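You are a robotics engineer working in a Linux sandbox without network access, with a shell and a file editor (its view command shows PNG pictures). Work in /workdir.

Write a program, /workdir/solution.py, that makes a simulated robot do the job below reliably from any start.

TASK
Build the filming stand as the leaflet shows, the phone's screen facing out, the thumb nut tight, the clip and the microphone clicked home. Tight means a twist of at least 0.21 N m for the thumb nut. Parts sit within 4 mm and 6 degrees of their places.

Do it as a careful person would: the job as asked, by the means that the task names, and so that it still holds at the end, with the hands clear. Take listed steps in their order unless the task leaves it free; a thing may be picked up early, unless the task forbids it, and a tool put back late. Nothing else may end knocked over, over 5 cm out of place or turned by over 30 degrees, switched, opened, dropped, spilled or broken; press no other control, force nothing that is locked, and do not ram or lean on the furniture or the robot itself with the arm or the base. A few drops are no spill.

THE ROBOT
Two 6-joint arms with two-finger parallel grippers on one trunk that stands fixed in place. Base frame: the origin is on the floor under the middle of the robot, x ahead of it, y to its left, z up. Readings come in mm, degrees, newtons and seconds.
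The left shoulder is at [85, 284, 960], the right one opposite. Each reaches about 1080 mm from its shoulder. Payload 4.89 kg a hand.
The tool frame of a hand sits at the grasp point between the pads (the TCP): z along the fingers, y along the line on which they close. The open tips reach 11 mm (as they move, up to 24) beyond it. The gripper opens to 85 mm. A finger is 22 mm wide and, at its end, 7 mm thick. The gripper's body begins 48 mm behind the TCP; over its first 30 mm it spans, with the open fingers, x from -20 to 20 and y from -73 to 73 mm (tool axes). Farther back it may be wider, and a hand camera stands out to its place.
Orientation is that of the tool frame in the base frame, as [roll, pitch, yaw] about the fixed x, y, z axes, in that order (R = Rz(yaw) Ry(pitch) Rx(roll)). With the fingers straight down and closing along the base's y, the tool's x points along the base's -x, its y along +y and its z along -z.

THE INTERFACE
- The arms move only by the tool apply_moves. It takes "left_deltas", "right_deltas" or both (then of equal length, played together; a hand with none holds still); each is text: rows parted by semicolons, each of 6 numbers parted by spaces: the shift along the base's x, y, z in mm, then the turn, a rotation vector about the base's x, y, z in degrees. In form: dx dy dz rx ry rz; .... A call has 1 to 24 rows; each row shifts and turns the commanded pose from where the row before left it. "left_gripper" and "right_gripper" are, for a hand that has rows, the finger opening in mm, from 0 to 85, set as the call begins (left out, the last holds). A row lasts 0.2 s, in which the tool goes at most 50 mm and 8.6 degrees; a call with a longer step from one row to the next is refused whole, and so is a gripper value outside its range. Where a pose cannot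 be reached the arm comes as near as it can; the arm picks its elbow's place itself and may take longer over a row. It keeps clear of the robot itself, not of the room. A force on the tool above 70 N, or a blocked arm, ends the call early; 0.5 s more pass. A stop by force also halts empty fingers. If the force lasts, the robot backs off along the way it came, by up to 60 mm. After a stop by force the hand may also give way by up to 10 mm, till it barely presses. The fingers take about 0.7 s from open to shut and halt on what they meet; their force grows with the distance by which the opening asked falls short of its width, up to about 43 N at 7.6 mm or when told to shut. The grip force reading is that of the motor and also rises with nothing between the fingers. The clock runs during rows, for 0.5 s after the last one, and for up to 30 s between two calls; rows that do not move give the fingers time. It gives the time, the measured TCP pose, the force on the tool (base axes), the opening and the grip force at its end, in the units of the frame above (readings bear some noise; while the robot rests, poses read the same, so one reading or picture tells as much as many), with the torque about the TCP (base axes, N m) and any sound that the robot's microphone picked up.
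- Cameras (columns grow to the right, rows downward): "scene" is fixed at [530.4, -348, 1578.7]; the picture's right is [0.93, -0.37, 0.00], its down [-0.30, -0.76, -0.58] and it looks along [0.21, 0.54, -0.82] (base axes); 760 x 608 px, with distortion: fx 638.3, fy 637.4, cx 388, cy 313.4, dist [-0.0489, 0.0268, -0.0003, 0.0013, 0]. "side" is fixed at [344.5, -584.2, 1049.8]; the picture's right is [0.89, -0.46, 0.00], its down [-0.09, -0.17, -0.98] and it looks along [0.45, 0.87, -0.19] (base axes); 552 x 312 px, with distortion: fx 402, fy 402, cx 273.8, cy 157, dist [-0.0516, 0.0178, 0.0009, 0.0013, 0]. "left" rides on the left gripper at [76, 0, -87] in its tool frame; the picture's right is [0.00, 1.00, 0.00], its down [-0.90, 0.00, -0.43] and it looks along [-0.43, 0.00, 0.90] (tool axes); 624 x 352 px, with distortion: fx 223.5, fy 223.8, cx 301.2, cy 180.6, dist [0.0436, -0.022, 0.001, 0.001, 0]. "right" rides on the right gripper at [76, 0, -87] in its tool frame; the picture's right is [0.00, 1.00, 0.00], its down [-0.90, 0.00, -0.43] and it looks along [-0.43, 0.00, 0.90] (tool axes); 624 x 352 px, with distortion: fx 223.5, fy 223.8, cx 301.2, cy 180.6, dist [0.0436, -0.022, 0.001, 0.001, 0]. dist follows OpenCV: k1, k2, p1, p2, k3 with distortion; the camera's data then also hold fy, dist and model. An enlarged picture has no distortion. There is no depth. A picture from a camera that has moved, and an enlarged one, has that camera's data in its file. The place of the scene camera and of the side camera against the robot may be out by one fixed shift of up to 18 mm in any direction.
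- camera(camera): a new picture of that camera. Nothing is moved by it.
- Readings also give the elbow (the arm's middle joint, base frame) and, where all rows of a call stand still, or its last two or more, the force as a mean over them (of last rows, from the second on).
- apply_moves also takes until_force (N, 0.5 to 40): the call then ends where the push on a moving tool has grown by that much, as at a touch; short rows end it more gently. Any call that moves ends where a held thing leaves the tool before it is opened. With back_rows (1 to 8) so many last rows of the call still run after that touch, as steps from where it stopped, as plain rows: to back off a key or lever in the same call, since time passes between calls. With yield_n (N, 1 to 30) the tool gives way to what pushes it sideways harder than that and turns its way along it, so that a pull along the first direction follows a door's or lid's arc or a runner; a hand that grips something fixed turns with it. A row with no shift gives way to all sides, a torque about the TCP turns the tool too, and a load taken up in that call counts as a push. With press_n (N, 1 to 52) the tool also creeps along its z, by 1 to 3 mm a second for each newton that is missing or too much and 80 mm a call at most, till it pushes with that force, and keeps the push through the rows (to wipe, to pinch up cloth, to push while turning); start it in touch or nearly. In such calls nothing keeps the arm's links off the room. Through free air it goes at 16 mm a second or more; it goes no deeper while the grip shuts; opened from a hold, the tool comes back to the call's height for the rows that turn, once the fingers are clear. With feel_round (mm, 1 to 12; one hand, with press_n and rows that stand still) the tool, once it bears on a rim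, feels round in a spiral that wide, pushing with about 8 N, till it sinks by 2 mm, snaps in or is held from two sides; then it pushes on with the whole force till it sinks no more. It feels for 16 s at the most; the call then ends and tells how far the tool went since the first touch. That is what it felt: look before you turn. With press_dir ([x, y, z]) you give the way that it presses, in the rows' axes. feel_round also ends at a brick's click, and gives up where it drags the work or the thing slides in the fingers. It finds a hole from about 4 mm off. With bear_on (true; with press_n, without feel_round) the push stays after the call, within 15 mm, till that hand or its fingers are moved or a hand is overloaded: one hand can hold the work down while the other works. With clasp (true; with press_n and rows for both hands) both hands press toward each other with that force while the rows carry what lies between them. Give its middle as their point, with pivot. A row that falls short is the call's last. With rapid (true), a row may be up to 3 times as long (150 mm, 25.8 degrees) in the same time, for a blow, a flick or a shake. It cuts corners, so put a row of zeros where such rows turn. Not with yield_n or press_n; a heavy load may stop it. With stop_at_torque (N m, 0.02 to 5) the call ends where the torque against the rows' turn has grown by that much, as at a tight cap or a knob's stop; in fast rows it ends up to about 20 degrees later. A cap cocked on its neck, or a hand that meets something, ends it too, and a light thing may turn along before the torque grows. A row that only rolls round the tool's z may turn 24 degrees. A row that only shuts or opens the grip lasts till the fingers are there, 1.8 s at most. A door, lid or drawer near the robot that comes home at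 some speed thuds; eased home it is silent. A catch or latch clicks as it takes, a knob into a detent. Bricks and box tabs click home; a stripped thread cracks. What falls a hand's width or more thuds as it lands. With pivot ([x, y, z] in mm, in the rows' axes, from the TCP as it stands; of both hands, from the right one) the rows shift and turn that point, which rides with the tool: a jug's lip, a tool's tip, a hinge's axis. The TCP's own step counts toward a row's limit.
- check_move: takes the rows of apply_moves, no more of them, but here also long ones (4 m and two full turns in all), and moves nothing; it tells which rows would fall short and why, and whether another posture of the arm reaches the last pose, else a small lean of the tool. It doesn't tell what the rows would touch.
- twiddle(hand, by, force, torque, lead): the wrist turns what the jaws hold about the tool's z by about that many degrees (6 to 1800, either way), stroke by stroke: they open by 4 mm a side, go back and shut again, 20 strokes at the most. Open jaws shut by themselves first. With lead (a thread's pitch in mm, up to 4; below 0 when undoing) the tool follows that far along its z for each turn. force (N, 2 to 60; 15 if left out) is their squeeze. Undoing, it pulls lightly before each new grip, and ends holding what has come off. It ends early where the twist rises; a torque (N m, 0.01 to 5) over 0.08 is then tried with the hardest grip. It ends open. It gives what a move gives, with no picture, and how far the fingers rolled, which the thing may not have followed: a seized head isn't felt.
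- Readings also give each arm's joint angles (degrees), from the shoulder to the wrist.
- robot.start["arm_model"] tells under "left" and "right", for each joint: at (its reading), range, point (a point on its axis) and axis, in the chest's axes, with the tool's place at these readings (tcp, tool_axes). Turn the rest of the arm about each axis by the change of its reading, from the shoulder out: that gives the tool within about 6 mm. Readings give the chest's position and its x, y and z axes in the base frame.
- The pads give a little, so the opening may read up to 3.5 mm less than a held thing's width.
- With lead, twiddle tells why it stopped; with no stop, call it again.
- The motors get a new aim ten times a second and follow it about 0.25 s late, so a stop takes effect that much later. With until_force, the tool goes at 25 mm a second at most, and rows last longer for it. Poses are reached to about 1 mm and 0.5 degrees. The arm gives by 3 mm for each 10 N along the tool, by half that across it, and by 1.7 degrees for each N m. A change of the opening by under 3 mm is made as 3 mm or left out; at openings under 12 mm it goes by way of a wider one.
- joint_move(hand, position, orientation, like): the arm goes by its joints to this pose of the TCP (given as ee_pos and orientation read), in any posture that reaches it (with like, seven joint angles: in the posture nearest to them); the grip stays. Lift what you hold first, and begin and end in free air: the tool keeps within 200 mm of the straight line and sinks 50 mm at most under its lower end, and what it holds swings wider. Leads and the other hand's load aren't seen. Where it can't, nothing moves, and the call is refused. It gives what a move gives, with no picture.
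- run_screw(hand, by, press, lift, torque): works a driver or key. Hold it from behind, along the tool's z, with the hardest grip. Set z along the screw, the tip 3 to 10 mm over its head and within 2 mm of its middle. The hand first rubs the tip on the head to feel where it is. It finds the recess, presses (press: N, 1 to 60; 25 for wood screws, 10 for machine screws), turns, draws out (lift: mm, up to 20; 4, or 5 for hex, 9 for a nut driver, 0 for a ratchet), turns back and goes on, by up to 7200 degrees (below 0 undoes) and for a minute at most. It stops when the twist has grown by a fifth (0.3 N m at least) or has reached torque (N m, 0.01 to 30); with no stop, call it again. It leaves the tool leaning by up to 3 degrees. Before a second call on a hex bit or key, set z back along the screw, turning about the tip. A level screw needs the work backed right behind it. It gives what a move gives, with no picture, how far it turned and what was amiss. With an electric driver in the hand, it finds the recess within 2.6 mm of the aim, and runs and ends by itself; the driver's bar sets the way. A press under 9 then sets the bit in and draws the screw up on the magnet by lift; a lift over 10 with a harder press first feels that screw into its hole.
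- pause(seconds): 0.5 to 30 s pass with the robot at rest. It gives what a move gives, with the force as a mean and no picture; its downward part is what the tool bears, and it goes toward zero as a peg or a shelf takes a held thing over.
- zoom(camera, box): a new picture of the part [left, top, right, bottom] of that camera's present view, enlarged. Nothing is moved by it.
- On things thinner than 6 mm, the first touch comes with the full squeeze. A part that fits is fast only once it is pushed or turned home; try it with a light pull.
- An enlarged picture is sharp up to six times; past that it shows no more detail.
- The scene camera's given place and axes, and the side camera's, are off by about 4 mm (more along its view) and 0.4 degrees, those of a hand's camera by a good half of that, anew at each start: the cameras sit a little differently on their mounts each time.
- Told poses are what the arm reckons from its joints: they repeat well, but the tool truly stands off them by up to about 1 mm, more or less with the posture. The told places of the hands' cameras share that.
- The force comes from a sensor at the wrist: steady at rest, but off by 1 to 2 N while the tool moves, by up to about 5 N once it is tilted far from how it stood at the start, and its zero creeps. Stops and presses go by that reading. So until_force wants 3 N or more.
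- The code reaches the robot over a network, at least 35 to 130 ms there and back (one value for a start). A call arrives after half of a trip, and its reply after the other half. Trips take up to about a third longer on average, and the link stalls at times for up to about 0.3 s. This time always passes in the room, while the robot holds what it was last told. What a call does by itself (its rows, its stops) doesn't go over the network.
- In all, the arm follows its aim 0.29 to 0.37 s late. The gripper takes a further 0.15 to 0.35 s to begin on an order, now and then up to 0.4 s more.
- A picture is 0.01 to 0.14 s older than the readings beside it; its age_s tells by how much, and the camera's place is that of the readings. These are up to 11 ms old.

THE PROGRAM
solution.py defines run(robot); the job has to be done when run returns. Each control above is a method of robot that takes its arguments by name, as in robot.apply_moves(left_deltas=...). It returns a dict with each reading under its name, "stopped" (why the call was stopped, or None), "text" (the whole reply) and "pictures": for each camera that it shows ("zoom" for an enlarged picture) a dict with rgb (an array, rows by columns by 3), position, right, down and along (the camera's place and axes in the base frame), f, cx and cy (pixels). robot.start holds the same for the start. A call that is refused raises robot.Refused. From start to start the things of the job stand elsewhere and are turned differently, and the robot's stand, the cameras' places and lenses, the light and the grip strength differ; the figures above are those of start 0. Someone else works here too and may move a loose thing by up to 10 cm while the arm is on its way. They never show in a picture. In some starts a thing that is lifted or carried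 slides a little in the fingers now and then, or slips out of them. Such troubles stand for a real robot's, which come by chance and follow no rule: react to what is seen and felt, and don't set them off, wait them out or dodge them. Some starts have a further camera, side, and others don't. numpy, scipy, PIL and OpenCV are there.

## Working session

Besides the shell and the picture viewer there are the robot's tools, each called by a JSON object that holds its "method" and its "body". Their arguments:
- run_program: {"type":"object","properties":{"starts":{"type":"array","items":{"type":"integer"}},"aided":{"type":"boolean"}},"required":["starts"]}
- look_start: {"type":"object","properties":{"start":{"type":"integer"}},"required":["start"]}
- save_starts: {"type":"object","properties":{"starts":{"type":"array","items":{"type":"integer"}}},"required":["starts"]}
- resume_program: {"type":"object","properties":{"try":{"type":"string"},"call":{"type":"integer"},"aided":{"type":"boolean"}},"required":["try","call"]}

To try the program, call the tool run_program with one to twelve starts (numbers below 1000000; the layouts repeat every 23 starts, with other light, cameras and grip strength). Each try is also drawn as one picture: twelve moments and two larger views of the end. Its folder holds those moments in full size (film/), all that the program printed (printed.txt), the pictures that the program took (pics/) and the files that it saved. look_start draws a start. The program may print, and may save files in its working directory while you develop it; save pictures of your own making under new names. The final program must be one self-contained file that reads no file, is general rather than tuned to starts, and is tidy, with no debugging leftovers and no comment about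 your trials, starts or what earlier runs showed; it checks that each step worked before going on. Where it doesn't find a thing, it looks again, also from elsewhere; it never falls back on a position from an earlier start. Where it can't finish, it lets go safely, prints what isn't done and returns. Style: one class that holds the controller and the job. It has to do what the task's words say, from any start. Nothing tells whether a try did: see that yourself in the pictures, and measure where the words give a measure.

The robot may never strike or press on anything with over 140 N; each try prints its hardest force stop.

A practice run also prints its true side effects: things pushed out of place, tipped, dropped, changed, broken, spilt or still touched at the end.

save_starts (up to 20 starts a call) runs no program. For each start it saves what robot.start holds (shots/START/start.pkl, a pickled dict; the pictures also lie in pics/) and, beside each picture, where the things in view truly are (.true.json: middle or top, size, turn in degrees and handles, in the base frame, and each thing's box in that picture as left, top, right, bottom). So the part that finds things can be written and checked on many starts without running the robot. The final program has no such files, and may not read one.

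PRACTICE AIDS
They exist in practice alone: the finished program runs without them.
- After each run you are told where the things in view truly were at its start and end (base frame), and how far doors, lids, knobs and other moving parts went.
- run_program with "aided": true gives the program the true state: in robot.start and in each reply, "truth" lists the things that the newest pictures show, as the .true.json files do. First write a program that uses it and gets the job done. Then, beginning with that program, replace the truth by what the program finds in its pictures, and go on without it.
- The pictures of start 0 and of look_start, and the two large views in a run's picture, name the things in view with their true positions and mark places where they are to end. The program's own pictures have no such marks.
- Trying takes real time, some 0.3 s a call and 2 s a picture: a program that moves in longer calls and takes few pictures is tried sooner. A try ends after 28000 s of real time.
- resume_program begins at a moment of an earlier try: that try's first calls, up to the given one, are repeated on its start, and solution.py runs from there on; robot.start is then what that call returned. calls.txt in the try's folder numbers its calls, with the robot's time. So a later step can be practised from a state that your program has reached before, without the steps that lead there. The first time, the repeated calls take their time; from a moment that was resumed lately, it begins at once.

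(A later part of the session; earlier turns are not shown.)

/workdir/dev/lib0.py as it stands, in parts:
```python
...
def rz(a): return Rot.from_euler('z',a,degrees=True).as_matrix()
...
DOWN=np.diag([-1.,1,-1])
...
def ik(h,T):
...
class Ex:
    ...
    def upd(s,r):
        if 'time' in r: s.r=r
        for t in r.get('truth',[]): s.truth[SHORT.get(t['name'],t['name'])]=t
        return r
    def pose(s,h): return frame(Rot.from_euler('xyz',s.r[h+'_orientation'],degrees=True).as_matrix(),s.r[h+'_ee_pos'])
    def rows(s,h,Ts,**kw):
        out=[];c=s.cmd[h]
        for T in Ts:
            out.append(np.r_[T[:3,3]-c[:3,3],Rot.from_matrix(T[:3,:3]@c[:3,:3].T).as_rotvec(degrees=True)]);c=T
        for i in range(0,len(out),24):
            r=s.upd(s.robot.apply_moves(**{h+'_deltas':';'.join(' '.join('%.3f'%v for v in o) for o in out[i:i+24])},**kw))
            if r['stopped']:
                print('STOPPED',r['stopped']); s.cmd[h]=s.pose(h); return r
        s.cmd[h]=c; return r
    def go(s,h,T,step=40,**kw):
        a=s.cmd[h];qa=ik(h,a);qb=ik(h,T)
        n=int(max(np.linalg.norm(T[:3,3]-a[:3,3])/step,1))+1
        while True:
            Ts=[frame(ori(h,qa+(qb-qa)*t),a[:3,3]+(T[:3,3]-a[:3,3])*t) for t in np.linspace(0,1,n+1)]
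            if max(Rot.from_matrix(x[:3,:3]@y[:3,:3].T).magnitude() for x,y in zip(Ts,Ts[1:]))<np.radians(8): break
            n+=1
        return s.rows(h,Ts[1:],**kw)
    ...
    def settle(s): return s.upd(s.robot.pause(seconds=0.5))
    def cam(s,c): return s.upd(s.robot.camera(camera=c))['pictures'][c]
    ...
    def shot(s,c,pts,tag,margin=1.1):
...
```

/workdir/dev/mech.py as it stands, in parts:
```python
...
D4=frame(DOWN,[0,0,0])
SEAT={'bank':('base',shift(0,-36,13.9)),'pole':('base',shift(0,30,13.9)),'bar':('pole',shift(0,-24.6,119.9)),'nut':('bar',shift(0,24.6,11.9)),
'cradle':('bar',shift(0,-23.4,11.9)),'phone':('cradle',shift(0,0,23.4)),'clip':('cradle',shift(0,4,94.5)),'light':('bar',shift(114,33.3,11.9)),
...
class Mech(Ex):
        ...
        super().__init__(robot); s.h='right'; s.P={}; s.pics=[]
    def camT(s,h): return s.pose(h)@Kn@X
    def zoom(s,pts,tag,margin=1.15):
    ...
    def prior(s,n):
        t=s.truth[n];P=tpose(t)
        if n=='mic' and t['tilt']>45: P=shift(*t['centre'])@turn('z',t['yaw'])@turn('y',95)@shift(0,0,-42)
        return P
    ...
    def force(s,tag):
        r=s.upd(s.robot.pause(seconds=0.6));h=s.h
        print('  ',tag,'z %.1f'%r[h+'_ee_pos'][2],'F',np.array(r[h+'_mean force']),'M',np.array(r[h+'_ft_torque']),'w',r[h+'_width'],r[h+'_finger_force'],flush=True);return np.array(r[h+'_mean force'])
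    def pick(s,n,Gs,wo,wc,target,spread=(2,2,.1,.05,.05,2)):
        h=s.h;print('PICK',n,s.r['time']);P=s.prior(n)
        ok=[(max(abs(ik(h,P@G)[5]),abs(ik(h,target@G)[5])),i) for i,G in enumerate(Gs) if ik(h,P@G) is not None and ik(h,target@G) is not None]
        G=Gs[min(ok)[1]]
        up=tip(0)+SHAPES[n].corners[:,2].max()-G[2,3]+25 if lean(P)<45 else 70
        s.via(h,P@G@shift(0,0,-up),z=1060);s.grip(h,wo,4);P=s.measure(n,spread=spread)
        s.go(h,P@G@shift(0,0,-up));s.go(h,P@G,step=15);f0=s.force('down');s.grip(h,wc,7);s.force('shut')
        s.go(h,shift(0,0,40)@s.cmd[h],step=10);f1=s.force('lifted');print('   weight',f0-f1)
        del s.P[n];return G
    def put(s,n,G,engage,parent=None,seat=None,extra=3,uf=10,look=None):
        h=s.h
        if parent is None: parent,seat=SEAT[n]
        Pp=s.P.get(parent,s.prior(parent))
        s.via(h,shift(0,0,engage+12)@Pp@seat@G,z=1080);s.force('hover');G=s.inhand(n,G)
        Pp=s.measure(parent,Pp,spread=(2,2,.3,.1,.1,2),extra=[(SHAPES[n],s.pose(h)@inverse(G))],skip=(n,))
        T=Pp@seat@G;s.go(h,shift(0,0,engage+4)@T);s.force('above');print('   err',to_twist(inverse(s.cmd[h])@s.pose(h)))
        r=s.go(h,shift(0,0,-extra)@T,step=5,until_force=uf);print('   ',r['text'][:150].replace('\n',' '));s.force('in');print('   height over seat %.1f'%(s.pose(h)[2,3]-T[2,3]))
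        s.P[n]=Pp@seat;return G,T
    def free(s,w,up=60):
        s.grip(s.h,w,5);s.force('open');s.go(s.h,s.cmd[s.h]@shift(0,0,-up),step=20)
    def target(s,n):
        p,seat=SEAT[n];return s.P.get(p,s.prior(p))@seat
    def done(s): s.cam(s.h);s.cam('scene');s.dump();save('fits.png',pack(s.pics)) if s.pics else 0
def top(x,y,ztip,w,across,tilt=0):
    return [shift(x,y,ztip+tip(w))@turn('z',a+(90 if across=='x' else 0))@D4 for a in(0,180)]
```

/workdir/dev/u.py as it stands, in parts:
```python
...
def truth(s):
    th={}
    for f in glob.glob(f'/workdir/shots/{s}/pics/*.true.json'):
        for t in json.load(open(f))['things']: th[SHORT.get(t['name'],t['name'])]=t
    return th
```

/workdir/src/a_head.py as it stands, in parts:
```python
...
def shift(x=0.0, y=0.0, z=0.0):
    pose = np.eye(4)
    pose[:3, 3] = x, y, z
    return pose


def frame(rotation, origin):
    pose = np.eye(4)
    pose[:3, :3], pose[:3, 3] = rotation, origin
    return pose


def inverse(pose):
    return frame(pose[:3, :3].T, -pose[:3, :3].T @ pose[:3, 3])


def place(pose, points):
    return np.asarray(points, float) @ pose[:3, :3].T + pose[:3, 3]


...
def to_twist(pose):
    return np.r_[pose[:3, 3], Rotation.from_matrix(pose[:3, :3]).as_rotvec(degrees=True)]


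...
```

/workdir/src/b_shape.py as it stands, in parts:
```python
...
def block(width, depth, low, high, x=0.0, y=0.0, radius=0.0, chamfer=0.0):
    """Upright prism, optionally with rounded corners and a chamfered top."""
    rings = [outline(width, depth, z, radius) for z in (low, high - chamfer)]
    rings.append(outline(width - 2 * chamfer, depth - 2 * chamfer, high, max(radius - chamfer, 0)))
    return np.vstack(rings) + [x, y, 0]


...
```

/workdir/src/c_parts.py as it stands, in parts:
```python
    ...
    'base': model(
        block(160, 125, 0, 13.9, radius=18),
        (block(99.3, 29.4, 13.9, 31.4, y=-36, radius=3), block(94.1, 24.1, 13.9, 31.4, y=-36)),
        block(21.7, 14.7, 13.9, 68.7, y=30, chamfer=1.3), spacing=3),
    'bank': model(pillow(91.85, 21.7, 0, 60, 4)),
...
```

{"method": "run_program", "body": {"starts": [2], "aided": true}}

```text
start 2: the program ran to its end; ended at 152 s after 104 calls; force stops 0; side effects: fs nut is still touched; picture: runs/005_start2/film.png
truly, at the start (base frame, mm): filming stand base middle [606.0, -618.0, 775.0], turned -54.0 degrees; power bank middle [240.0, -689.0, 770.0], turned -164.0 degrees; stand pole middle [812.0, -227.0, 812.0], turned 75.0 degrees; cross bar middle [648.0, -419.0, 757.0], turned -46.0 degrees; phone cradle middle [523.0, -813.0, 794.0], turned -159.0 degrees; phone middle [398.0, -666.0, 781.0], turned -153.0 degrees; video light middle [762.0, -361.0, 777.0], turned -126.0 degrees; light battery middle [466.0, -531.0, 768.0], turned 144.0 degrees; warm filter middle [416.0, -700.0, 777.0], turned -153.0 degrees; foam windscreen middle [824.0, -476.0, 763.0], turned 179.0 degrees; thumb nut middle [309.0, -603.0, 748.0], turned -167.0 degrees; phone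 clip middle [678.0, -309.0, 748.0], turned 0.0 degrees; microphone middle [504.0, -445.0, 752.0], turned -85.0 degrees; door lever middle [609.0, 200.0, 1021.0], turned to -0.0 degrees (shut 0.0, open 40.0); cheese waffle middle [214.0, -796.0, 789.0]; green plate middle [318.0, -948.0, 749.0], turned -135.0 degrees
truly, at the end (base frame, mm): filming stand base middle [606.0, -618.0, 775.0], turned -54.0 degrees; power bank middle [577.0, -638.0, 786.0], turned -54.0 degrees; stand pole middle [630.0, -600.0, 828.0], turned -54.0 degrees; cross bar middle [610.0, -615.0, 893.0], turned -54.0 degrees; phone cradle middle [523.0, -813.0, 794.0], turned -159.0 degrees; phone middle [398.0, -666.0, 781.0], turned -153.0 degrees; video light middle [762.0, -361.0, 777.0], turned -126.0 degrees; light battery middle [466.0, -531.0, 768.0], turned 144.0 degrees; warm filter middle [416.0, -700.0, 777.0], turned -153.0 degrees; foam windscreen middle [824.0, -476.0, 763.0], turned 179.0 degrees; thumb nut middle [631.0, -602.0, 909.0], turned -54.0 degrees; phone clip middle [678.0, -309.0, 748.0], turned 0.0 degrees; microphone middle [504.0, -445.0, 752.0], turned -85.0 degrees; leaflet middle [813.0, -822.0, 873.0], turned -134.0 degrees; slotted wooden rest middle [407.0, -684.0, 751.0], turned -153.0 degrees; door lever middle [609.0, 200.0, 1021.0], turned to -0.0 degrees (shut 0.0, open 40.0)
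truly, parts that move: door lever turns from 0 (shut) to 40 (open) degrees: -0 at the start, -0 to -0 on the way, -0 at the end
 [468.3, -72.7, 1063.9] left_orientation: [-180.0, 0.0, -180.0] left_wrist_force: [0.2, -0.9, 0.3] left_ft_torque: [0.14, 0.01,
   in z 870.1 F [-1.78  1.25  6.99] M [-0.04  0.04 -0.01] w 23.9 37.9
   height over seat 0.5
   open z 870.1 F [-0.59 -0.08  0.28] M [-0.02 -0.1   0.  ] w 45.2 0.1
PICK bar 84.0
  see bar sup 0.62 [-0.84 -1.07 -0.19 -0.02  0.   -0.27] doubt [0.06 0.07 0.08 0.04 0.05 0.03]
   down z 764.6 F [ 0.02 -0.14  0.46] M [ 0.05 -0.01  0.02] w 52.1 0.0
   shut z 764.6 F [-0.21 -0.66  1.12] M [0.06 0.14 0.01] w 31.9 37.6
   lifted z 804.3 F [ 0.21 -0.16 -1.13] M [-0.03  0.09 -0.01] w 31.9 38.2
   weight [-0.19  0.02  1.59]
   hover z 935.3 F [-0.13  0.16 -0.85] M [-0.05  0.01  0.01] w 31.9 38.1
  held bar sup 0.66 [-1.09 -0.27  0.97 -0.13 -0.88 -0.12] doubt [0.07 0.08 0.11 0.04 0.15 0.04]
  see pole sup 0.59 [-0.05 -0.33  0.22  0.   -0.02  0.43] doubt [0.14 0.13 0.27 0.1  0.1  0.3 ]
   above z 928.4 F [ 0.12 -0.07 -0.75] M [0.01 0.05 0.01] w 31.9 38.2
   err [ 0.61 -1.44  0.12 -0.08 -0.06  0.21]
    time: 113.9 left_ee_pos: [468.3, -72.7, 1063.9] left_orientation: [-180.0, 0.0, -180.0] left_wrist_force: [-0.1, -0.7, 0.3] left_ft_torque: [0.1, -0.0
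   in z 900.3 F [-2.41  1.16  6.97] M [0.21 0.   0.08] w 31.9 37.8
   height over seat -0.2
   open z 900.3 F [-0.24 -0.1   0.48] M [-0.01 -0.04  0.01] w 50.4 0.0
PICK nut 120.0
  see nut sup 0.70 [-0.36  1.15 -0.02  0.   -0.    0.42] doubt [0.04 0.06 0.09 0.05 0.05 1.47]
   down z 768.6 F [-0.47  0.    0.79] M [ 0.03 -0.07  0.01] w 50.4 0.0
   shut z 768.7 F [-0.4   0.    1.06] M [-0.01 -0.05  0.01] w 31.9 37.7
   lifted z 808.3 F [-0.17 -0.14  0.13] M [ 0.05 -0.03 -0.03] w 31.9 38.1
   weight [-0.3   0.14  0.66]
   hover z 940.8 F [-0.16 -0.17  0.69] M [ 0.01 -0.02  0.01] w 31.9 38.0
  held nut sup 0.75 [-0.29 -0.16  1.64 -0.09  0.59  0.01] doubt [0.14 0.08 0.22 0.24 0.34 0.49]
  see bar sup 0.70 [-0.02 -0.32 -0.06  0.11  0.01 -0.09] doubt [0.06 0.07 0.11 0.07 0.08 0.03]
   above z 934.4 F [-0.42 -0.16  0.28] M [ 0.04 -0.04  0.  ] w 31.9 38.3
   err [-0.33 -1.84 -0.81  0.06  0.17 -0.05]
STOPPED stopped in row 4 (right hand): the force on the tool changed by as much as was asked; the commanded pose now lies on the row's line, as far along as the tool got
    time: 151.0 left_ee_pos: [468.5, -72.8, 1063.8] left_orientation: [-180.0, 0.0, -180.0] left_wrist_force: [0.7, 0.1, 1.1] left_ft_torque: [-0.01, 0.09
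   in z 928.9 F [-0.02 -0.62  0.96] M [0.08 0.   0.  ] w 31.9 38.0
   height over seat 12.3
```

```bash
cd /workdir; grep -v "time:" runs/005_start2/printed.txt | head -32; tail -3 runs/005_start2/calls.txt | cut -c1-200
```

```text
PICK bank 2.7
  see bank sup 0.64 [ 0.63  1.1  -0.11 -0.    0.01  0.03] doubt [0.09 0.05 0.09 0.05 0.05 0.08]
   down z 795.2 F [-0.39 -0.22  0.74] M [ 0.03 -0.05  0.01] w 45.2 0.0
   shut z 795.2 F [-0.25  0.33  1.18] M [ 0.14 -0.14  0.03] w 22.0 37.7
   lifted z 835.2 F [-0.43 -0.11 -2.13] M [ 0.   -0.08 -0.01] w 22.0 37.8
   weight [ 0.04 -0.11  2.87]
   hover z 838.6 F [-0.2  -0.43 -1.41] M [ 0.12 -0.01  0.01] w 22.0 37.8
  held bank sup 0.75 [-1.21 -0.22 -0.15 -0.13  0.28  0.08] doubt [0.2  0.05 0.15 0.11 0.31 0.09]
  see base sup 0.80 [-1.24  1.01  0.77  0.06  0.04 -0.05] doubt [0.06 0.04 0.1  0.07 0.07 0.06]
   above z 831.2 F [ 0.13 -0.44 -1.24] M [ 0.07 -0.01  0.  ] w 22.0 37.6
   err [ 0.85  1.48  0.52 -0.13  0.21  0.13]
STOPPED stopped in row 5 (right hand): the force on the tool changed by as much as was asked; the commanded pose now lies on the row's line, as far along as the tool got
   in z 811.3 F [-0.08 -1.34 -1.57] M [ 0.1  -0.05  0.02] w 22.0 37.9
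   height over seat 1.1
   open z 811.3 F [ 0.04 -0.31  0.15] M [ 0.04 -0.02  0.  ] w 40.5 0.1
PICK pole 42.8
  see pole sup 0.56 [-1.02 -0.68 -0.03  0.03  0.    0.12] doubt [0.05 0.08 0.1  0.04 0.04 0.27]
   down z 853.8 F [-0.38 -0.21  0.56] M [ 0.02 -0.04 -0.01] w 48.5 0.0
   shut z 853.8 F [-0.41 -0.33  0.62] M [ 0.04 -0.03  0.  ] w 23.9 38.0
   lifted z 893.2 F [-0.17 -0.03 -1.22] M [ 0.03 -0.02 -0.01] w 23.9 38.1
   weight [-0.21 -0.18  1.78]
   hover z 935.2 F [-0.39 -0.52 -0.29] M [ 0.06 -0.06  0.  ] w 23.9 37.7
  held pole sup 0.67 [-0.11 -0.09  1.02  0.08 -0.25 -0.1 ] doubt [0.21 0.05 0.27 0.05 0.11 0.29]
  see base sup 0.79 [ 0.24  0.05  0.23  0.05 -0.09 -0.05] doubt [0.05 0.05 0.14 0.08 0.08 0.05]
   above z 928.9 F [-0.3  -0.24 -0.94] M [ 0.01 -0.04  0.  ] w 23.9 37.7
   err [-0.8  -0.11 -0.32 -0.31  0.19 -0.09]
   in z 870.1 F [-1.78  1.25  6.99] M [-0.04  0.04 -0.01] w 23.9 37.9
   height over seat 0.5
   open z 870.1 F [-0.59 -0.08  0.28] M [-0.02 -0.1   0.  ] w 45.2 0.1
PICK bar 84.0
  see bar sup 0.62 [-0.84 -1.07 -0.19 -0.02  0.   -0.27] doubt [0.06 0.07 0.08 0.04 0.05 0.03]
   down z 764.6 F [ 0.02 -0.14  0.46] M [ 0.05 -0.01  0.02] w 52.1 0.0
102 152.2 s pause
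103 152.2 s camera
104 152.2 s camera
```

View /workdir/runs/005_start2/fits.png

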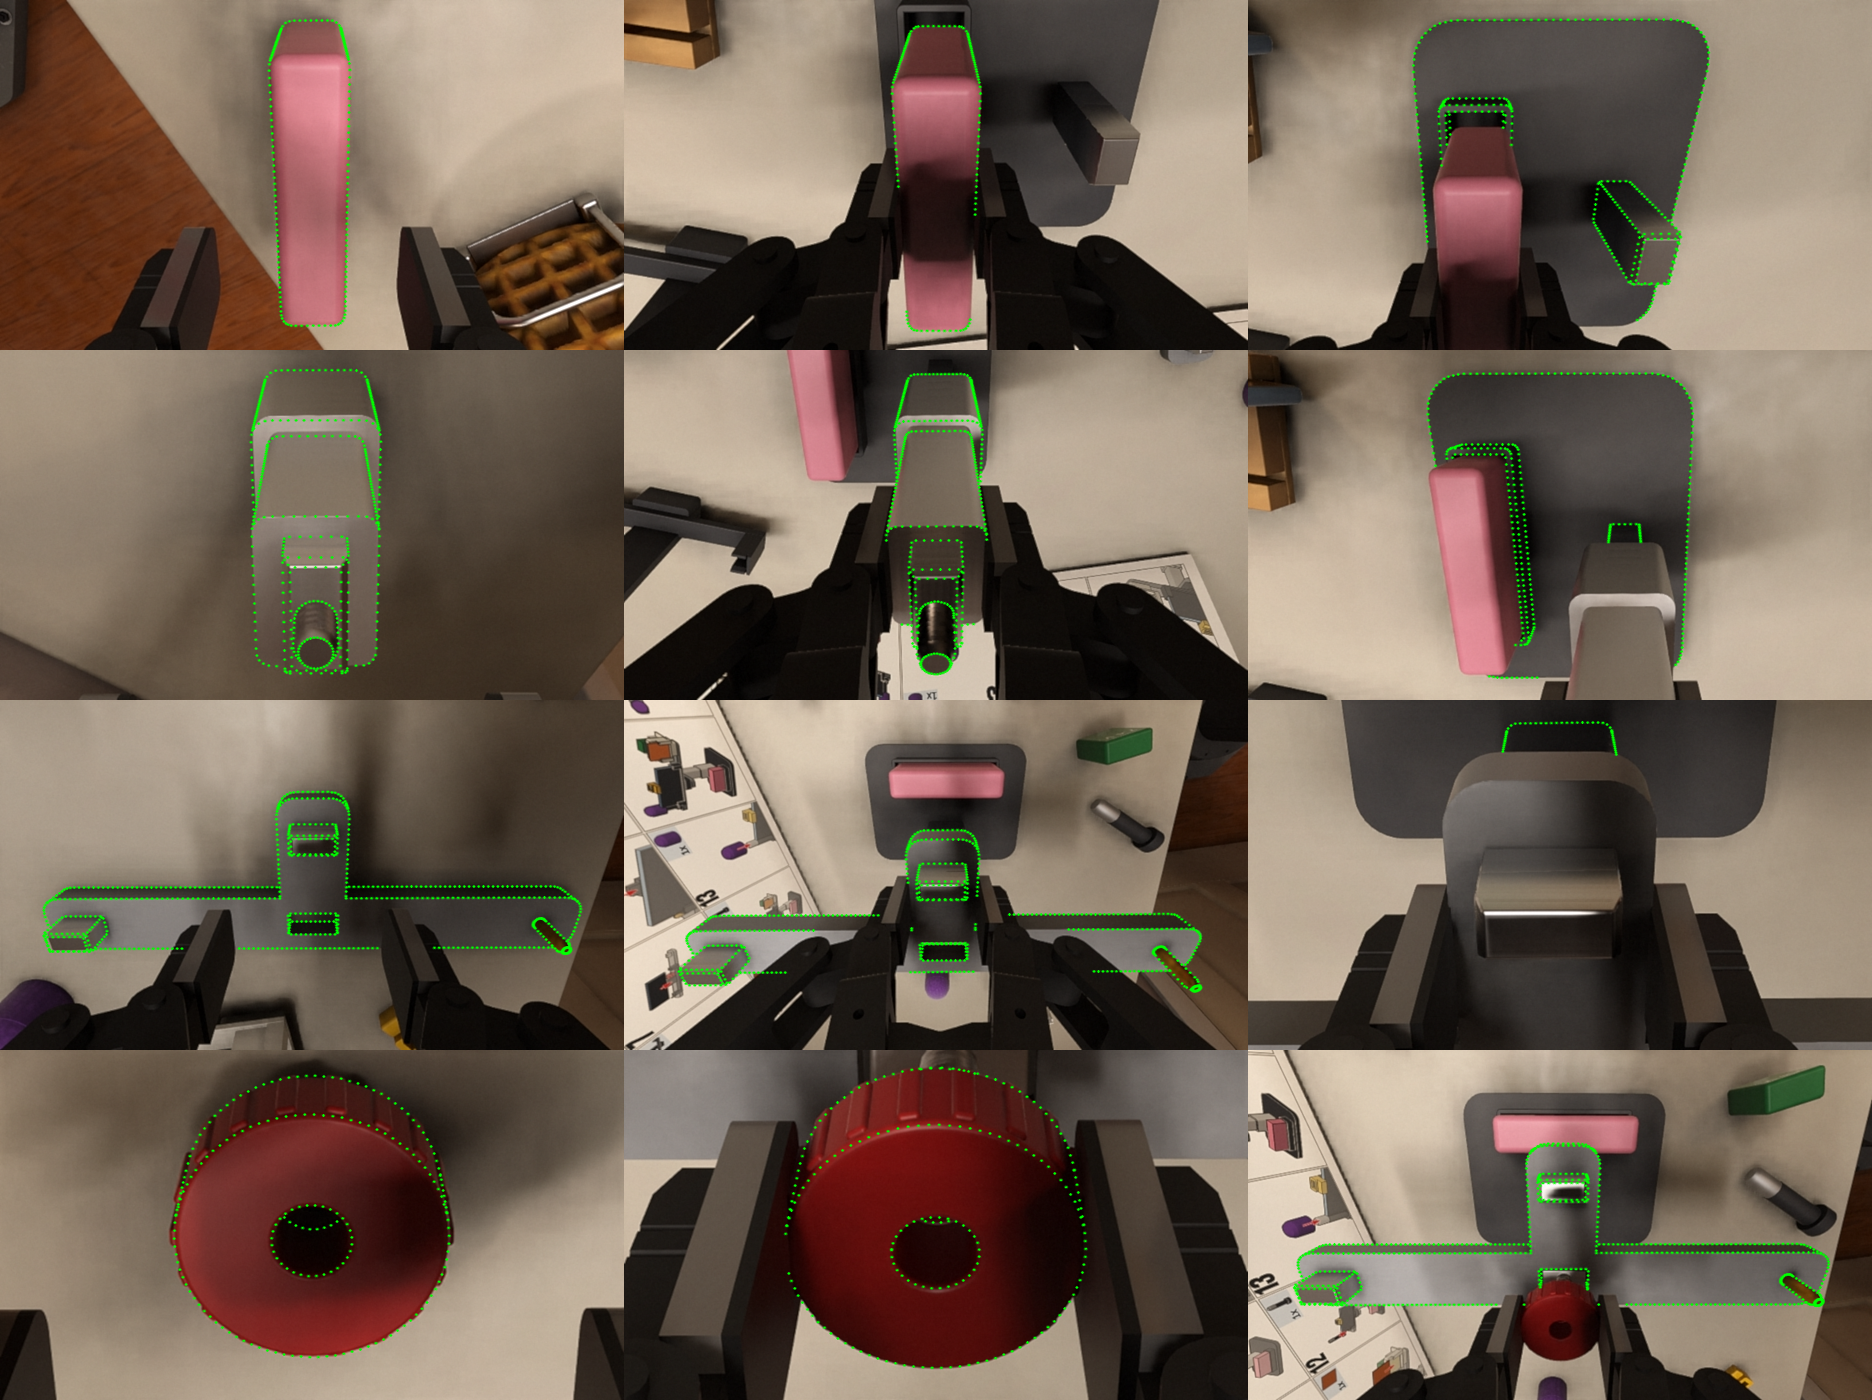

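```bash
cd /workdir; python - <<'E'
s=open('src/c_parts.py').read()
s=s.replace("""block(160, 125, 0, 13.9, radius=18),
        (block(99.3, 29.4, 13.9, 31.4, y=-36, radius=3), block(94.1, 24.1, 13.9, 31.4, y=-36)),
        block(21.7, 14.7, 13.9, 68.7, y=30, chamfer=1.3)""","""block(160, 125, 2.1, 16, radius=18),
        (block(99.3, 29.4, 16, 33.5, y=-36, radius=3), block(94.1, 24.1, 16, 33.5, y=-36)),
        block(21.7, 14.7, 16, 70.9, y=30, chamfer=1.3)""")
open('src/c_parts.py','w').write(s)
s=open('dev/mech.py').read()
s=s.replace("shift(0,-36,13.9)","shift(0,-36,16)").replace("shift(0,30,13.9)","shift(0,30,16)")
open('dev/mech.py','w').write(s)
E
cat > solution.py <<'E'
import sys; sys.path.insert(0,'/workdir/dev')
from mech import *
def run(robot):
    e=Mech(robot); h='right'
    T=frame(DOWN@lib0.rz(-40),[630,-600,1000])
    def err(tag,T):
        p=e.pose(h);print('%-10s'%tag,'err',p[:3,3]-T[:3,3],'rot',to_twist(p@inverse(T))[3:],'cmd',e.cmd[h][:3,3]-T[:3,3],'dq',np.array(e.r[h+'_joint angles'])[[0,1,3,4,5,6]]-ik(h,e.cmd[h]))
    e.go(h,T);err('first',T);e.settle();err('pause',T);e.upd(robot.pause(seconds=3));err('pause3',T)
    for d in [(20,0,0),(-20,0,0),(0,20,0),(0,-20,0),(0,0,20),(0,0,-20)]:
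        e.go(h,shift(*d)@T);e.go(h,T,step=5);err(str(d),T)
        e.rows(h,[T]*5);err('  zeros',T)
        for k in range(3):
            e.rows(h,[shift(*(T[:3,3]-e.pose(h)[:3,3]))@e.cmd[h]]*2);err('  nudge',T)
        for k in range(2):
            e.rows(h,[shift(0,0,-2*i)@e.cmd[h] for i in range(1,6)]);err('  down',shift(0,0,-10*k-10)@T)
E
```

```text
(no output)
```

{"method": "run_program", "body": {"starts": [2], "aided": true}}

```text
start 2: the program ran to its end; ended at 75 s after 51 calls; force stops 0; side effects: none; picture: runs/006_start2/film.png
truly, at the start (base frame, mm): filming stand base middle [606.0, -618.0, 775.0], turned -54.0 degrees; power bank middle [240.0, -689.0, 770.0], turned -164.0 degrees; stand pole middle [812.0, -227.0, 812.0], turned 75.0 degrees; cross bar middle [648.0, -419.0, 757.0], turned -46.0 degrees; phone cradle middle [523.0, -813.0, 794.0], turned -159.0 degrees; phone middle [398.0, -666.0, 781.0], turned -153.0 degrees; video light middle [762.0, -361.0, 777.0], turned -126.0 degrees; light battery middle [466.0, -531.0, 768.0], turned 144.0 degrees; warm filter middle [416.0, -700.0, 777.0], turned -153.0 degrees; foam windscreen middle [824.0, -476.0, 763.0], turned 179.0 degrees; thumb nut middle [309.0, -603.0, 748.0], turned -167.0 degrees; phone clip middle [678.0, -309.0, 748.0], turned 0.0 degrees; microphone middle [504.0, -445.0, 752.0], turned -85.0 degrees; door lever middle [609.0, 200.0, 1021.0], turned to -0.0 degrees (shut 0.0, open 40.0); cheese waffle middle [214.0, -796.0, 789.0]; green plate middle [318.0, -948.0, 749.0], turned -135.0 degrees
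truly, at the end (base frame, mm): filming stand base middle [606.0, -618.0, 775.0], turned -54.0 degrees; power bank middle [240.0, -689.0, 770.0], turned -164.0 degrees; stand pole middle [812.0, -227.0, 812.0], turned 75.0 degrees; cross bar middle [648.0, -419.0, 757.0], turned -46.0 degrees; phone cradle middle [523.0, -813.0, 794.0], turned -159.0 degrees; phone middle [398.0, -666.0, 781.0], turned -153.0 degrees; video light middle [762.0, -361.0, 777.0], turned -126.0 degrees; light battery middle [466.0, -531.0, 768.0], turned 144.0 degrees; warm filter middle [416.0, -700.0, 777.0], turned -153.0 degrees; foam windscreen middle [824.0, -476.0, 763.0], turned 179.0 degrees; thumb nut middle [309.0, -603.0, 748.0], turned -167.0 degrees; phone clip middle [678.0, -309.0, 748.0], turned 0.0 degrees; microphone middle [504.0, -445.0, 752.0], turned -85.0 degrees; door lever middle [609.0, 200.0, 1021.0], turned to -0.0 degrees (shut 0.0, open 40.0); leaflet middle [813.0, -822.0, 873.0], turned -134.0 degrees; slotted wooden rest middle [407.0, -684.0, 751.0], turned -153.0 degrees
truly, parts that move: door lever turns from 0 (shut) to 40 (open) degrees: -0 at the start, -0 to -0 on the way, -0 at the end
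-0.1] rot [-0.05  0.22  0.1 ] cmd [ 0.7  0.4 -0.6] dq [ 0.01 -0.03 -0.11 -0.24  0.2  -0.09]
(0, -20, 0) err [0.2 0.1 0.6] rot [-0.13  0.15  0.1 ] cmd [0. 0. 0.] dq [ 0.08  0.02 -0.17 -0.25  0.2   0.08]
  zeros    err [ 0.2 -0.1  0.5] rot [-0.05  0.22  0.1 ] cmd [0. 0. 0.] dq [ 0.08  0.12 -0.17 -0.25  0.2  -0.02]
  nudge    err [ 0.2 -0.1  0.4] rot [-0.05  0.22  0.1 ] cmd [-0.2  0.1 -0.5] dq [ 0.08  0.13 -0.26 -0.33  0.2  -0.02]
  nudge    err [-0.8 -0.2 -0.7] rot [-0.13  0.15  0.1 ] cmd [-0.4  0.2 -0.9] dq [ 0.08  0.04 -0.14 -0.2   0.2  -0.02]
  nudge    err [0.  0.  0.3] rot [-0.05  0.22  0.1 ] cmd [ 0.4  0.4 -0.2] dq [ 0.03  0.08 -0.15 -0.27  0.2  -0.07]
  down     err [0.  0.1 0. ] rot [-0.05  0.22  0.1 ] cmd [ 0.4  0.4 -0.2] dq [ 0.03  0.02 -0.1  -0.18  0.2  -0.07]
  down     err [-0.2  0.   0.4] rot [-0.05  0.22  0.1 ] cmd [ 0.4  0.4 -0.2] dq [ 0.03  0.03 -0.12 -0.29  0.2  -0.07]
(0, 0, 20) err [-0.1  0.1  0. ] rot [-0.13  0.15  0.1 ] cmd [0. 0. 0.] dq [ 0.08  0.02 -0.07 -0.15  0.2  -0.02]
  zeros    err [-0.2  0.  -0.1] rot [-0.05  0.22  0.1 ] cmd [0. 0. 0.] dq [ 0.08  0.02 -0.07 -0.15  0.2  -0.02]
  nudge    err [-0.2  0.  -0.1] rot [-0.05  0.22  0.1 ] cmd [0.2 0.  0.1] dq [ 0.07 -0.   -0.03 -0.13  0.2  -0.03]
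  nudge    err [-0.2  0.  -0.1] rot [-0.05  0.22  0.1 ] cmd [0.4 0.  0.2] dq [ 0.06 -0.02  0.01 -0.11  0.2  -0.04]
  nudge    err [0.4 0.1 0.8] rot [-0.05  0.22  0.1 ] cmd [0.6 0.  0.3] dq [ 0.05  0.06 -0.15 -0.29  0.2   0.05]
  down     err [0.3 0.1 0.4] rot [-0.05  0.22  0.1 ] cmd [0.6 0.  0.3] dq [ 0.05  0.   -0.1  -0.2   0.2   0.05]
  down     err [0.3 0.1 0.8] rot [-0.05  0.22  0.1 ] cmd [0.6 0.  0.3] dq [ 0.05  0.01 -0.13 -0.31  0.2   0.05]
(0, 0, -20) err [-0.3  0.1  0.5] rot [-0.13  0.15  0.1 ] cmd [0. 0. 0.] dq [ 0.08  0.02 -0.07 -0.15  0.2  -0.02]
  zeros    err [-0.3  0.1  0.3] rot [-0.05  0.22  0.1 ] cmd [0. 0. 0.] dq [ 0.08  0.02 -0.07 -0.25  0.2  -0.02]
  nudge    err [-0.3  0.1  0.3] rot [-0.05  0.22  0.1 ] cmd [ 0.3 -0.1 -0.3] dq [ 0.07 -0.04 -0.05 -0.28  0.2  -0.03]
  nudge    err [0.8 0.1 0.2] rot [-0.05  0.22  0.1 ] cmd [ 0.6 -0.2 -0.6] dq [ 0.07  0.01 -0.22 -0.31  0.2   0.07]
  nudge    err [-0.3 -1.  -0.7] rot [-0.13  0.15  0.1 ] cmd [-0.2 -0.3 -0.8] dq [ 0.02  0.1  -0.17 -0.17  0.2  -0.08]
  down     err [-0.3 -0.8 -0.8] rot [-0.05  0.22  0.1 ] cmd [-0.2 -0.3 -0.8] dq [ 0.02  0.04 -0.12 -0.18  0.2  -0.08]
  down     err [-0.5 -0.7 -0.5] rot [-0.05  0.22  0.1 ] cmd [-0.2 -0.3 -0.8] dq [ 0.02  0.05 -0.14 -0.29  0.2  -0.08]
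```

```bash
cd /workdir; cat runs/006_start2/printed.txt | tr -s ' '
```

```text
first err [-0.3 0. 0.2] rot [-0.13 0.15 0.1 ] cmd [0. 0. 0.] dq [ 0.08 0.02 -0.07 -0.15 0.2 -0.02]
pause err [-0.3 -0.3 0.4] rot [-0.05 0.22 0.1 ] cmd [0. 0. 0.] dq [ 0.08 0.02 -0.17 -0.25 0.2 -0.02]
pause3 err [-0.3 -0.3 0.4] rot [-0.05 0.22 0.1 ] cmd [0. 0. 0.] dq [ 0.08 0.02 -0.17 -0.25 0.2 -0.02]
(20, 0, 0) err [-0.4 0.4 0.6] rot [-0.13 0.15 0.1 ] cmd [0. 0. 0.] dq [ 0.08 -0.08 -0.07 -0.15 0.2 -0.02]
 zeros err [-0.4 0.4 0.4] rot [-0.05 0.22 0.1 ] cmd [0. 0. 0.] dq [ 0.08 0.02 -0.07 -0.25 0.2 -0.02]
 nudge err [ 0.1 -0.6 -0.6] rot [-0.05 0.22 0.1 ] cmd [ 0.4 -0.4 -0.4] dq [ 0.09 0.04 -0.13 -0.19 0.2 -0.01]
 nudge err [-0.1 0. 0.4] rot [-0.13 0.15 0.1 ] cmd [0.3 0.2 0.2] dq [ 0.05 0.1 -0.22 -0.22 0.2 0.05]
 nudge err [-0.1 0. 0.4] rot [-0.05 0.22 0.1 ] cmd [ 0.4 0.2 -0.2] dq [ 0.04 0.07 -0.14 -0.27 0.2 0.04]
 down err [0.2 0.1 0. ] rot [-0.05 0.22 0.1 ] cmd [ 0.4 0.2 -0.2] dq [ 0.04 0.01 -0.09 -0.18 0.2 0.04]
 down err [0.1 0. 0.2] rot [-0.05 0.22 0.1 ] cmd [ 0.4 0.2 -0.2] dq [ 0.04 0.02 -0.21 -0.29 0.2 0.04]
(-20, 0, 0) err [-0.5 0.4 0.5] rot [-0.05 0.22 0.1 ] cmd [0. 0. 0.] dq [ 0.08 0.02 -0.07 -0.25 0.2 -0.02]
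 zeros err [-0.6 0.2 0.4] rot [-0.05 0.22 0.1 ] cmd [0. 0. 0.] dq [ 0.08 0.02 -0.07 -0.25 0.2 -0.02]
 nudge err [0.5 0.1 0.4] rot [-0.05 0.22 0.1 ] cmd [ 0.6 -0.2 -0.4] dq [ 0.07 0.02 -0.2 -0.29 0.2 0.07]
 nudge err [-0.3 -0.7 -0.2] rot [-0.13 0.15 0.1 ] cmd [ 0.1 -0.3 -0.8] dq [ 0. 0.06 -0.12 -0.26 0.2 0. ]
 nudge err [ 0. 0.5 -0.3] rot [-0.13 0.15 0.1 ] cmd [ 0.4 0.4 -0.6] dq [ 0.03 -0.04 -0.09 -0.23 0.2 0.03]
 down err [-0.4 0.6 0. ] rot [-0.05 0.22 0.1 ] cmd [ 0.4 0.4 -0.6] dq [ 0.03 -0. -0.04 -0.24 0.2 0.03]
 down err [-0.3 0.7 -0.2] rot [-0.05 0.22 0.1 ] cmd [ 0.4 0.4 -0.6] dq [ 0.03 0.01 -0.06 -0.25 0.2 0.03]
(0, 20, 0) err [-0.9 -0.1 0.2] rot [-0.05 0.22 0.1 ] cmd [0. 0. 0.] dq [-0.02 0.02 -0.07 -0.15 0.2 -0.02]
 zeros err [-0.9 -0.1 0.2] rot [-0.05 0.22 0.1 ] cmd [0. 0. 0.] dq [ 0.08 0.02 -0.07 -0.15 0.2 -0.02]
 nudge err [ 0.1 -0.1 0.2] rot [-0.05 0.22 0.1 ] cmd [ 0.9 0.1 -0.2] dq [ 0.03 0. -0.05 -0.25 0.2 -0.07]
 nudge err [ 0.1 -0.2 0.2] rot [-0.05 0.22 0.1 ] cmd [ 0.8 0.2 -0.4] dq [ 0.02 0.01 -0.09 -0.28 0.2 -0.08]
 nudge err [ 0.1 -0.2 0.2] rot [-0.05 0.22 0.1 ] cmd [ 0.7 0.4 -0.6] dq [ 0.01 0.02 -0.14 -0.32 0.2 -0.09]
 down err [ 0.3 -0.2 -0.4] rot [-0.05 0.22 0.1 ] cmd [ 0.7 0.4 -0.6] dq [ 0.01 0.06 -0.09 -0.23 0.2 -0.09]
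 down err [ 0.2 -0.1 -0.1] rot [-0.05 0.22 0.1 ] cmd [ 0.7 0.4 -0.6] dq [ 0.01 -0.03 -0.11 -0.24 0.2 -0.09]
(0, -20, 0) err [0.2 0.1 0.6] rot [-0.13 0.15 0.1 ] cmd [0. 0. 0.] dq [ 0.08 0.02 -0.17 -0.25 0.2 0.08]
 zeros err [ 0.2 -0.1 0.5] rot [-0.05 0.22 0.1 ] cmd [0. 0. 0.] dq [ 0.08 0.12 -0.17 -0.25 0.2 -0.02]
 nudge err [ 0.2 -0.1 0.4] rot [-0.05 0.22 0.1 ] cmd [-0.2 0.1 -0.5] dq [ 0.08 0.13 -0.26 -0.33 0.2 -0.02]
 nudge err [-0.8 -0.2 -0.7] rot [-0.13 0.15 0.1 ] cmd [-0.4 0.2 -0.9] dq [ 0.08 0.04 -0.14 -0.2 0.2 -0.02]
 nudge err [0. 0. 0.3] rot [-0.05 0.22 0.1 ] cmd [ 0.4 0.4 -0.2] dq [ 0.03 0.08 -0.15 -0.27 0.2 -0.07]
 down err [0. 0.1 0. ] rot [-0.05 0.22 0.1 ] cmd [ 0.4 0.4 -0.2] dq [ 0.03 0.02 -0.1 -0.18 0.2 -0.07]
 down err [-0.2 0. 0.4] rot [-0.05 0.22 0.1 ] cmd [ 0.4 0.4 -0.2] dq [ 0.03 0.03 -0.12 -0.29 0.2 -0.07]
(0, 0, 20) err [-0.1 0.1 0. ] rot [-0.13 0.15 0.1 ] cmd [0. 0. 0.] dq [ 0.08 0.02 -0.07 -0.15 0.2 -0.02]
 zeros err [-0.2 0. -0.1] rot [-0.05 0.22 0.1 ] cmd [0. 0. 0.] dq [ 0.08 0.02 -0.07 -0.15 0.2 -0.02]
 nudge err [-0.2 0. -0.1] rot [-0.05 0.22 0.1 ] cmd [0.2 0. 0.1] dq [ 0.07 -0. -0.03 -0.13 0.2 -0.03]
 nudge err [-0.2 0. -0.1] rot [-0.05 0.22 0.1 ] cmd [0.4 0. 0.2] dq [ 0.06 -0.02 0.01 -0.11 0.2 -0.04]
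 nudge err [0.4 0.1 0.8] rot [-0.05 0.22 0.1 ] cmd [0.6 0. 0.3] dq [ 0.05 0.06 -0.15 -0.29 0.2 0.05]
 down err [0.3 0.1 0.4] rot [-0.05 0.22 0.1 ] cmd [0.6 0. 0.3] dq [ 0.05 0. -0.1 -0.2 0.2 0.05]
 down err [0.3 0.1 0.8] rot [-0.05 0.22 0.1 ] cmd [0.6 0. 0.3] dq [ 0.05 0.01 -0.13 -0.31 0.2 0.05]
(0, 0, -20) err [-0.3 0.1 0.5] rot [-0.13 0.15 0.1 ] cmd [0. 0. 0.] dq [ 0.08 0.02 -0.07 -0.15 0.2 -0.02]
 zeros err [-0.3 0.1 0.3] rot [-0.05 0.22 0.1 ] cmd [0. 0. 0.] dq [ 0.08 0.02 -0.07 -0.25 0.2 -0.02]
 nudge err [-0.3 0.1 0.3] rot [-0.05 0.22 0.1 ] cmd [ 0.3 -0.1 -0.3] dq [ 0.07 -0.04 -0.05 -0.28 0.2 -0.03]
 nudge err [0.8 0.1 0.2] rot [-0.05 0.22 0.1 ] cmd [ 0.6 -0.2 -0.6] dq [ 0.07 0.01 -0.22 -0.31 0.2 0.07]
 nudge err [-0.3 -1. -0.7] rot [-0.13 0.15 0.1 ] cmd [-0.2 -0.3 -0.8] dq [ 0.02 0.1 -0.17 -0.17 0.2 -0.08]
 down err [-0.3 -0.8 -0.8] rot [-0.05 0.22 0.1 ] cmd [-0.2 -0.3 -0.8] dq [ 0.02 0.04 -0.12 -0.18 0.2 -0.08]
 down err [-0.5 -0.7 -0.5] rot [-0.05 0.22 0.1 ] cmd [-0.2 -0.3 -0.8] dq [ 0.02 0.05 -0.14 -0.29 0.2 -0.08]
```

```bash
cd /workdir; python - <<'E'
s=open('dev/mech.py').read()
s=s.replace("    def camT(s,h)","""    def go(s,h,T,**kw):
        s.cmd[h]=s.pose(h);return super().go(h,T,**kw)
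    def align(s,T):
        h=s.h
        for k in range(5):
            p=s.pose(h);d=T[:3,3]-p[:3,3]
            if np.hypot(*d[:2])<0.35: break
            s.cmd[h]=p;s.rows(h,[shift(*d*.6)@p]*2)
        print('   aligned',k,s.pose(h)[:3,3]-T[:3,3])
    def down(s,d,step=5,**kw):
        h=s.h;s.cmd[h]=s.pose(h);n=int(np.ceil(abs(d)/step));r=s.rows(h,[shift(0,0,-d*i/n)@s.cmd[h] for i in range(1,n+1)],**kw);s.say(r);return r
    def say(s,r):
        keep=[l for l in r['text'].split('\\n') if not l.startswith(('left_','right_','time','chest','truth'))]
        if keep: print('   >>',' | '.join(keep)[:400])
    def camT(s,h)""")
a=s.index("        T=Pp@seat@G;");b=s.index("        s.P[n]=Pp@seat")
s=s[:a]+"""        T=Pp@seat@G;s.go(h,shift(0,0,engage+3)@T);s.align(shift(0,0,engage+3)@T);s.force('above')
        r=s.down(engage+3+extra,until_force=uf);s.force('in');print('   off seat',s.pose(h)[:3,3]-T[:3,3])
"""+s[b:]
s=s.replace("s.go(h,P@G@shift(0,0,-up));s.go(h,P@G,step=15)","s.go(h,P@G@shift(0,0,-up));s.go(h,P@G,step=15);s.align(P@G)")
s=s.replace("s.go(s.h,s.cmd[s.h]@shift(0,0,-up),step=20)","s.go(s.h,s.pose(s.h)@shift(0,0,-up),step=20)")
s=s.replace("    def done(s): ","    def shot(s,n,tag): s.zoom(place(s.P.get(n,s.prior(n)),SHAPES[n].corners),tag,1.6);s.pics.append(s.log[-1]['rgb'])\n    def done(s): ")
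open('dev/mech.py','w').write(s)
s=open('dev/lib0.py').read()
s=s.replace("print('STOPPED',r['stopped']);","print('STOPPED',r['stopped'][:90]);")
open('dev/lib0.py','w').write(s)
E
cat > solution.py <<'E'
import sys; sys.path.insert(0,'/workdir/dev')
from mech import *
def run(robot):
    e=Mech(robot); h='right'
    try:
        e.down(-15); e.cam(h); e.cam('scene')
        G=min(top(0,0,5,32,'x')+top(0,0,5,32,'y'),key=lambda G:np.abs(to_twist(inverse(e.pose(h))@e.target('nut')@G)[3:]).sum())
        G,T=e.put('nut',G,13,uf=5)
        for k in range(3):
            r=e.upd(robot.twiddle(hand=h,by=1800,force=15,torque=0.3,lead=1.25)); e.say(r); e.force('tw'); print(e.r['time'],e.r[h+'_joint angles'],'over seat',e.pose(h)[:3,3]-T[:3,3])
            e.shot('nut','tw'); print(e.truth['nut'],e.truth['base'])
            if 'twist' in r['text']: break
    finally: e.done()
E
```

```text
(no output)
```

{"method": "resume_program", "body": {"try": "005_start2", "call": 102, "aided": true}}

```text
start 2: the program ran to its end; ended at 333 s after 26 calls; force stops 0; side effects: none; picture: runs/007_start2/film.png
truly, at the start (base frame, mm): filming stand base middle [606.0, -618.0, 775.0], turned -54.0 degrees; power bank middle [240.0, -689.0, 770.0], turned -164.0 degrees; stand pole middle [812.0, -227.0, 812.0], turned 75.0 degrees; cross bar middle [648.0, -419.0, 757.0], turned -46.0 degrees; phone cradle middle [523.0, -813.0, 794.0], turned -159.0 degrees; phone middle [398.0, -666.0, 781.0], turned -153.0 degrees; video light middle [762.0, -361.0, 777.0], turned -126.0 degrees; light battery middle [466.0, -531.0, 768.0], turned 144.0 degrees; warm filter middle [416.0, -700.0, 777.0], turned -153.0 degrees; foam windscreen middle [824.0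, -476.0, 763.0], turned 179.0 degrees; thumb nut middle [309.0, -603.0, 748.0], turned -167.0 degrees; phone clip middle [678.0, -309.0, 748.0], turned 0.0 degrees; microphone middle [504.0, -445.0, 752.0], turned -85.0 degrees; door lever middle [609.0, 200.0, 1021.0], turned to -0.0 degrees (shut 0.0, open 40.0); cheese waffle middle [214.0, -796.0, 789.0]; green plate middle [318.0, -948.0, 749.0], turned -135.0 degrees
truly, at the end (base frame, mm): filming stand base middle [606.0, -618.0, 775.0], turned -54.0 degrees; power bank middle [577.0, -638.0, 786.0], turned -54.0 degrees; stand pole middle [630.0, -600.0, 828.0], turned -53.0 degrees; cross bar middle [610.0, -615.0, 893.0], turned -54.0 degrees; phone cradle middle [523.0, -813.0, 794.0], turned -159.0 degrees; phone middle [398.0, -666.0, 781.0], turned -153.0 degrees; video light middle [762.0, -361.0, 777.0], turned -126.0 degrees; light battery middle [466.0, -531.0, 768.0], turned 144.0 degrees; warm filter middle [416.0, -700.0, 777.0], turned -153.0 degrees; foam windscreen middle [824.0, -476.0, 763.0], turned 179.0 degrees; thumb nut middle [630.0, -600.0, 896.0], turned -62.0 degrees; phone clip middle [678.0, -309.0, 748.0], turned 0.0 degrees; microphone middle [504.0, -445.0, 752.0], turned -85.0 degrees; slotted wooden rest middle [407.0, -684.0, 751.0], turned -153.0 degrees; leaflet middle [813.0, -822.0, 873.0], turned -134.0 degrees; door lever middle [609.0, 200.0, 1021.0], turned to -0.0 degrees (shut 0.0, open 40.0)
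truly, parts that move: door lever turns from 0 (shut) to 40 (open) degrees: -0 at the start, -0 to -0 on the way, -0 at the end
   >> right joints allow a turn about the tool's z of: [240.0, -100.0]
   hover z 941.1 F [-0.12 -0.25  0.53] M [ 0.04 -0.01  0.01] w 31.9 37.9
  held nut sup 0.74 [-0.23 -0.1   1.48 -0.02  0.74  0.01] doubt [0.14 0.08 0.22 0.25 0.34 0.49]
  see bar sup 0.69 [-0.55  0.04 -0.79  0.12  0.02  0.21] doubt [0.06 0.07 0.11 0.07 0.08 0.03]
   aligned 2 [-0.24  0.15  0.58]
   above z 933.2 F [-0.11 -0.3   0.62] M [ 0.02 -0.03  0.01] w 31.9 37.6
STOPPED stopped in row 4 (right hand): the force on the tool changed by as much as was asked; the 
   >> right joints allow a turn about the tool's z of: [240.0, -100.0] | stopped in row 4 (right hand): the force on the tool changed by as much as was asked; the commanded pose now lies on the row's line, as far along as the tool got
   in z 924.0 F [-0.34  0.19  1.22] M [ 0.01 -0.09  0.01] w 31.9 37.6
   off seat [-0.24 -0.05  7.38]
   >> fingers rolled: 1120.0 | strokes: 7
   tw z 921.3 F [-0.23 -0.19  0.24] M [ 0.04 -0.03 -0.01] w 48.1 0.1
236.7 [-30.7, 19.4, 0.0, 101.1, 121.1, 89.6, 153.1] over seat [-0.04 -0.05  4.68]
{'name': 'thumb nut', 'centre': [630.0, -600.0, 900.0], 'size': [32.0, 32.0, 17.0], 'yaw': -94.0, 'tilt': 0, 'foot_top_z': [892.0, 909.0]} {'name': 'filming stand base', 'centre': [606.0, -618.0, 775.0], 'size': [160.0, 125.0, 71.0], 'yaw': -54.0, 'tilt': 0, 'foot_top_z': [740.0, 811.0]}
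   >> fingers rolled: 900.0 | strokes: 6
   tw z 918.2 F [-0.12  0.21  0.32] M [-0.03 -0.02  0.  ] w 47.7 0.0
304.1 [-30.9, 19.9, 0.0, 100.7, 120.3, 89.0, 152.7] over seat [0.66 0.65 1.58]
{'name': 'thumb nut', 'centre': [630.0, -600.0, 897.0], 'size': [32.0, 32.0, 17.0], 'yaw': 89.0, 'tilt': 0, 'foot_top_z': [888.0, 905.0]} {'name': 'filming stand base', 'centre': [606.0, -618.0, 775.0], 'size': [160.0, 125.0, 71.0], 'yaw': -54.0, 'tilt': 0, 'foot_top_z': [740.0, 811.0]}
   >> fingers rolled: 132.0 | strokes: 3 | stopped: the twist at the wrist rose to the torque asked for
   tw z 918.0 F [-0.13 -0.47  0.43] M [ 0.11 -0.02  0.  ] w 48.1 0.1
332.5 [-30.9, 19.8, 0.0, 100.8, 120.6, 89.2, 75.4] over seat [0.26 0.25 1.38]
{'name': 'thumb nut', 'centre': [630.0, -600.0, 896.0], 'size': [32.0, 32.0, 17.0], 'yaw': -62.0, 'tilt': 0, 'foot_top_z': [888.0, 905.0]} {'name': 'filming stand base', 'centre': [606.0, -618.0, 775.0], 'size': [160.0, 125.0, 71.0], 'yaw': -54.0, 'tilt': 0, 'foot_top_z': [740.0, 811.0]}
```

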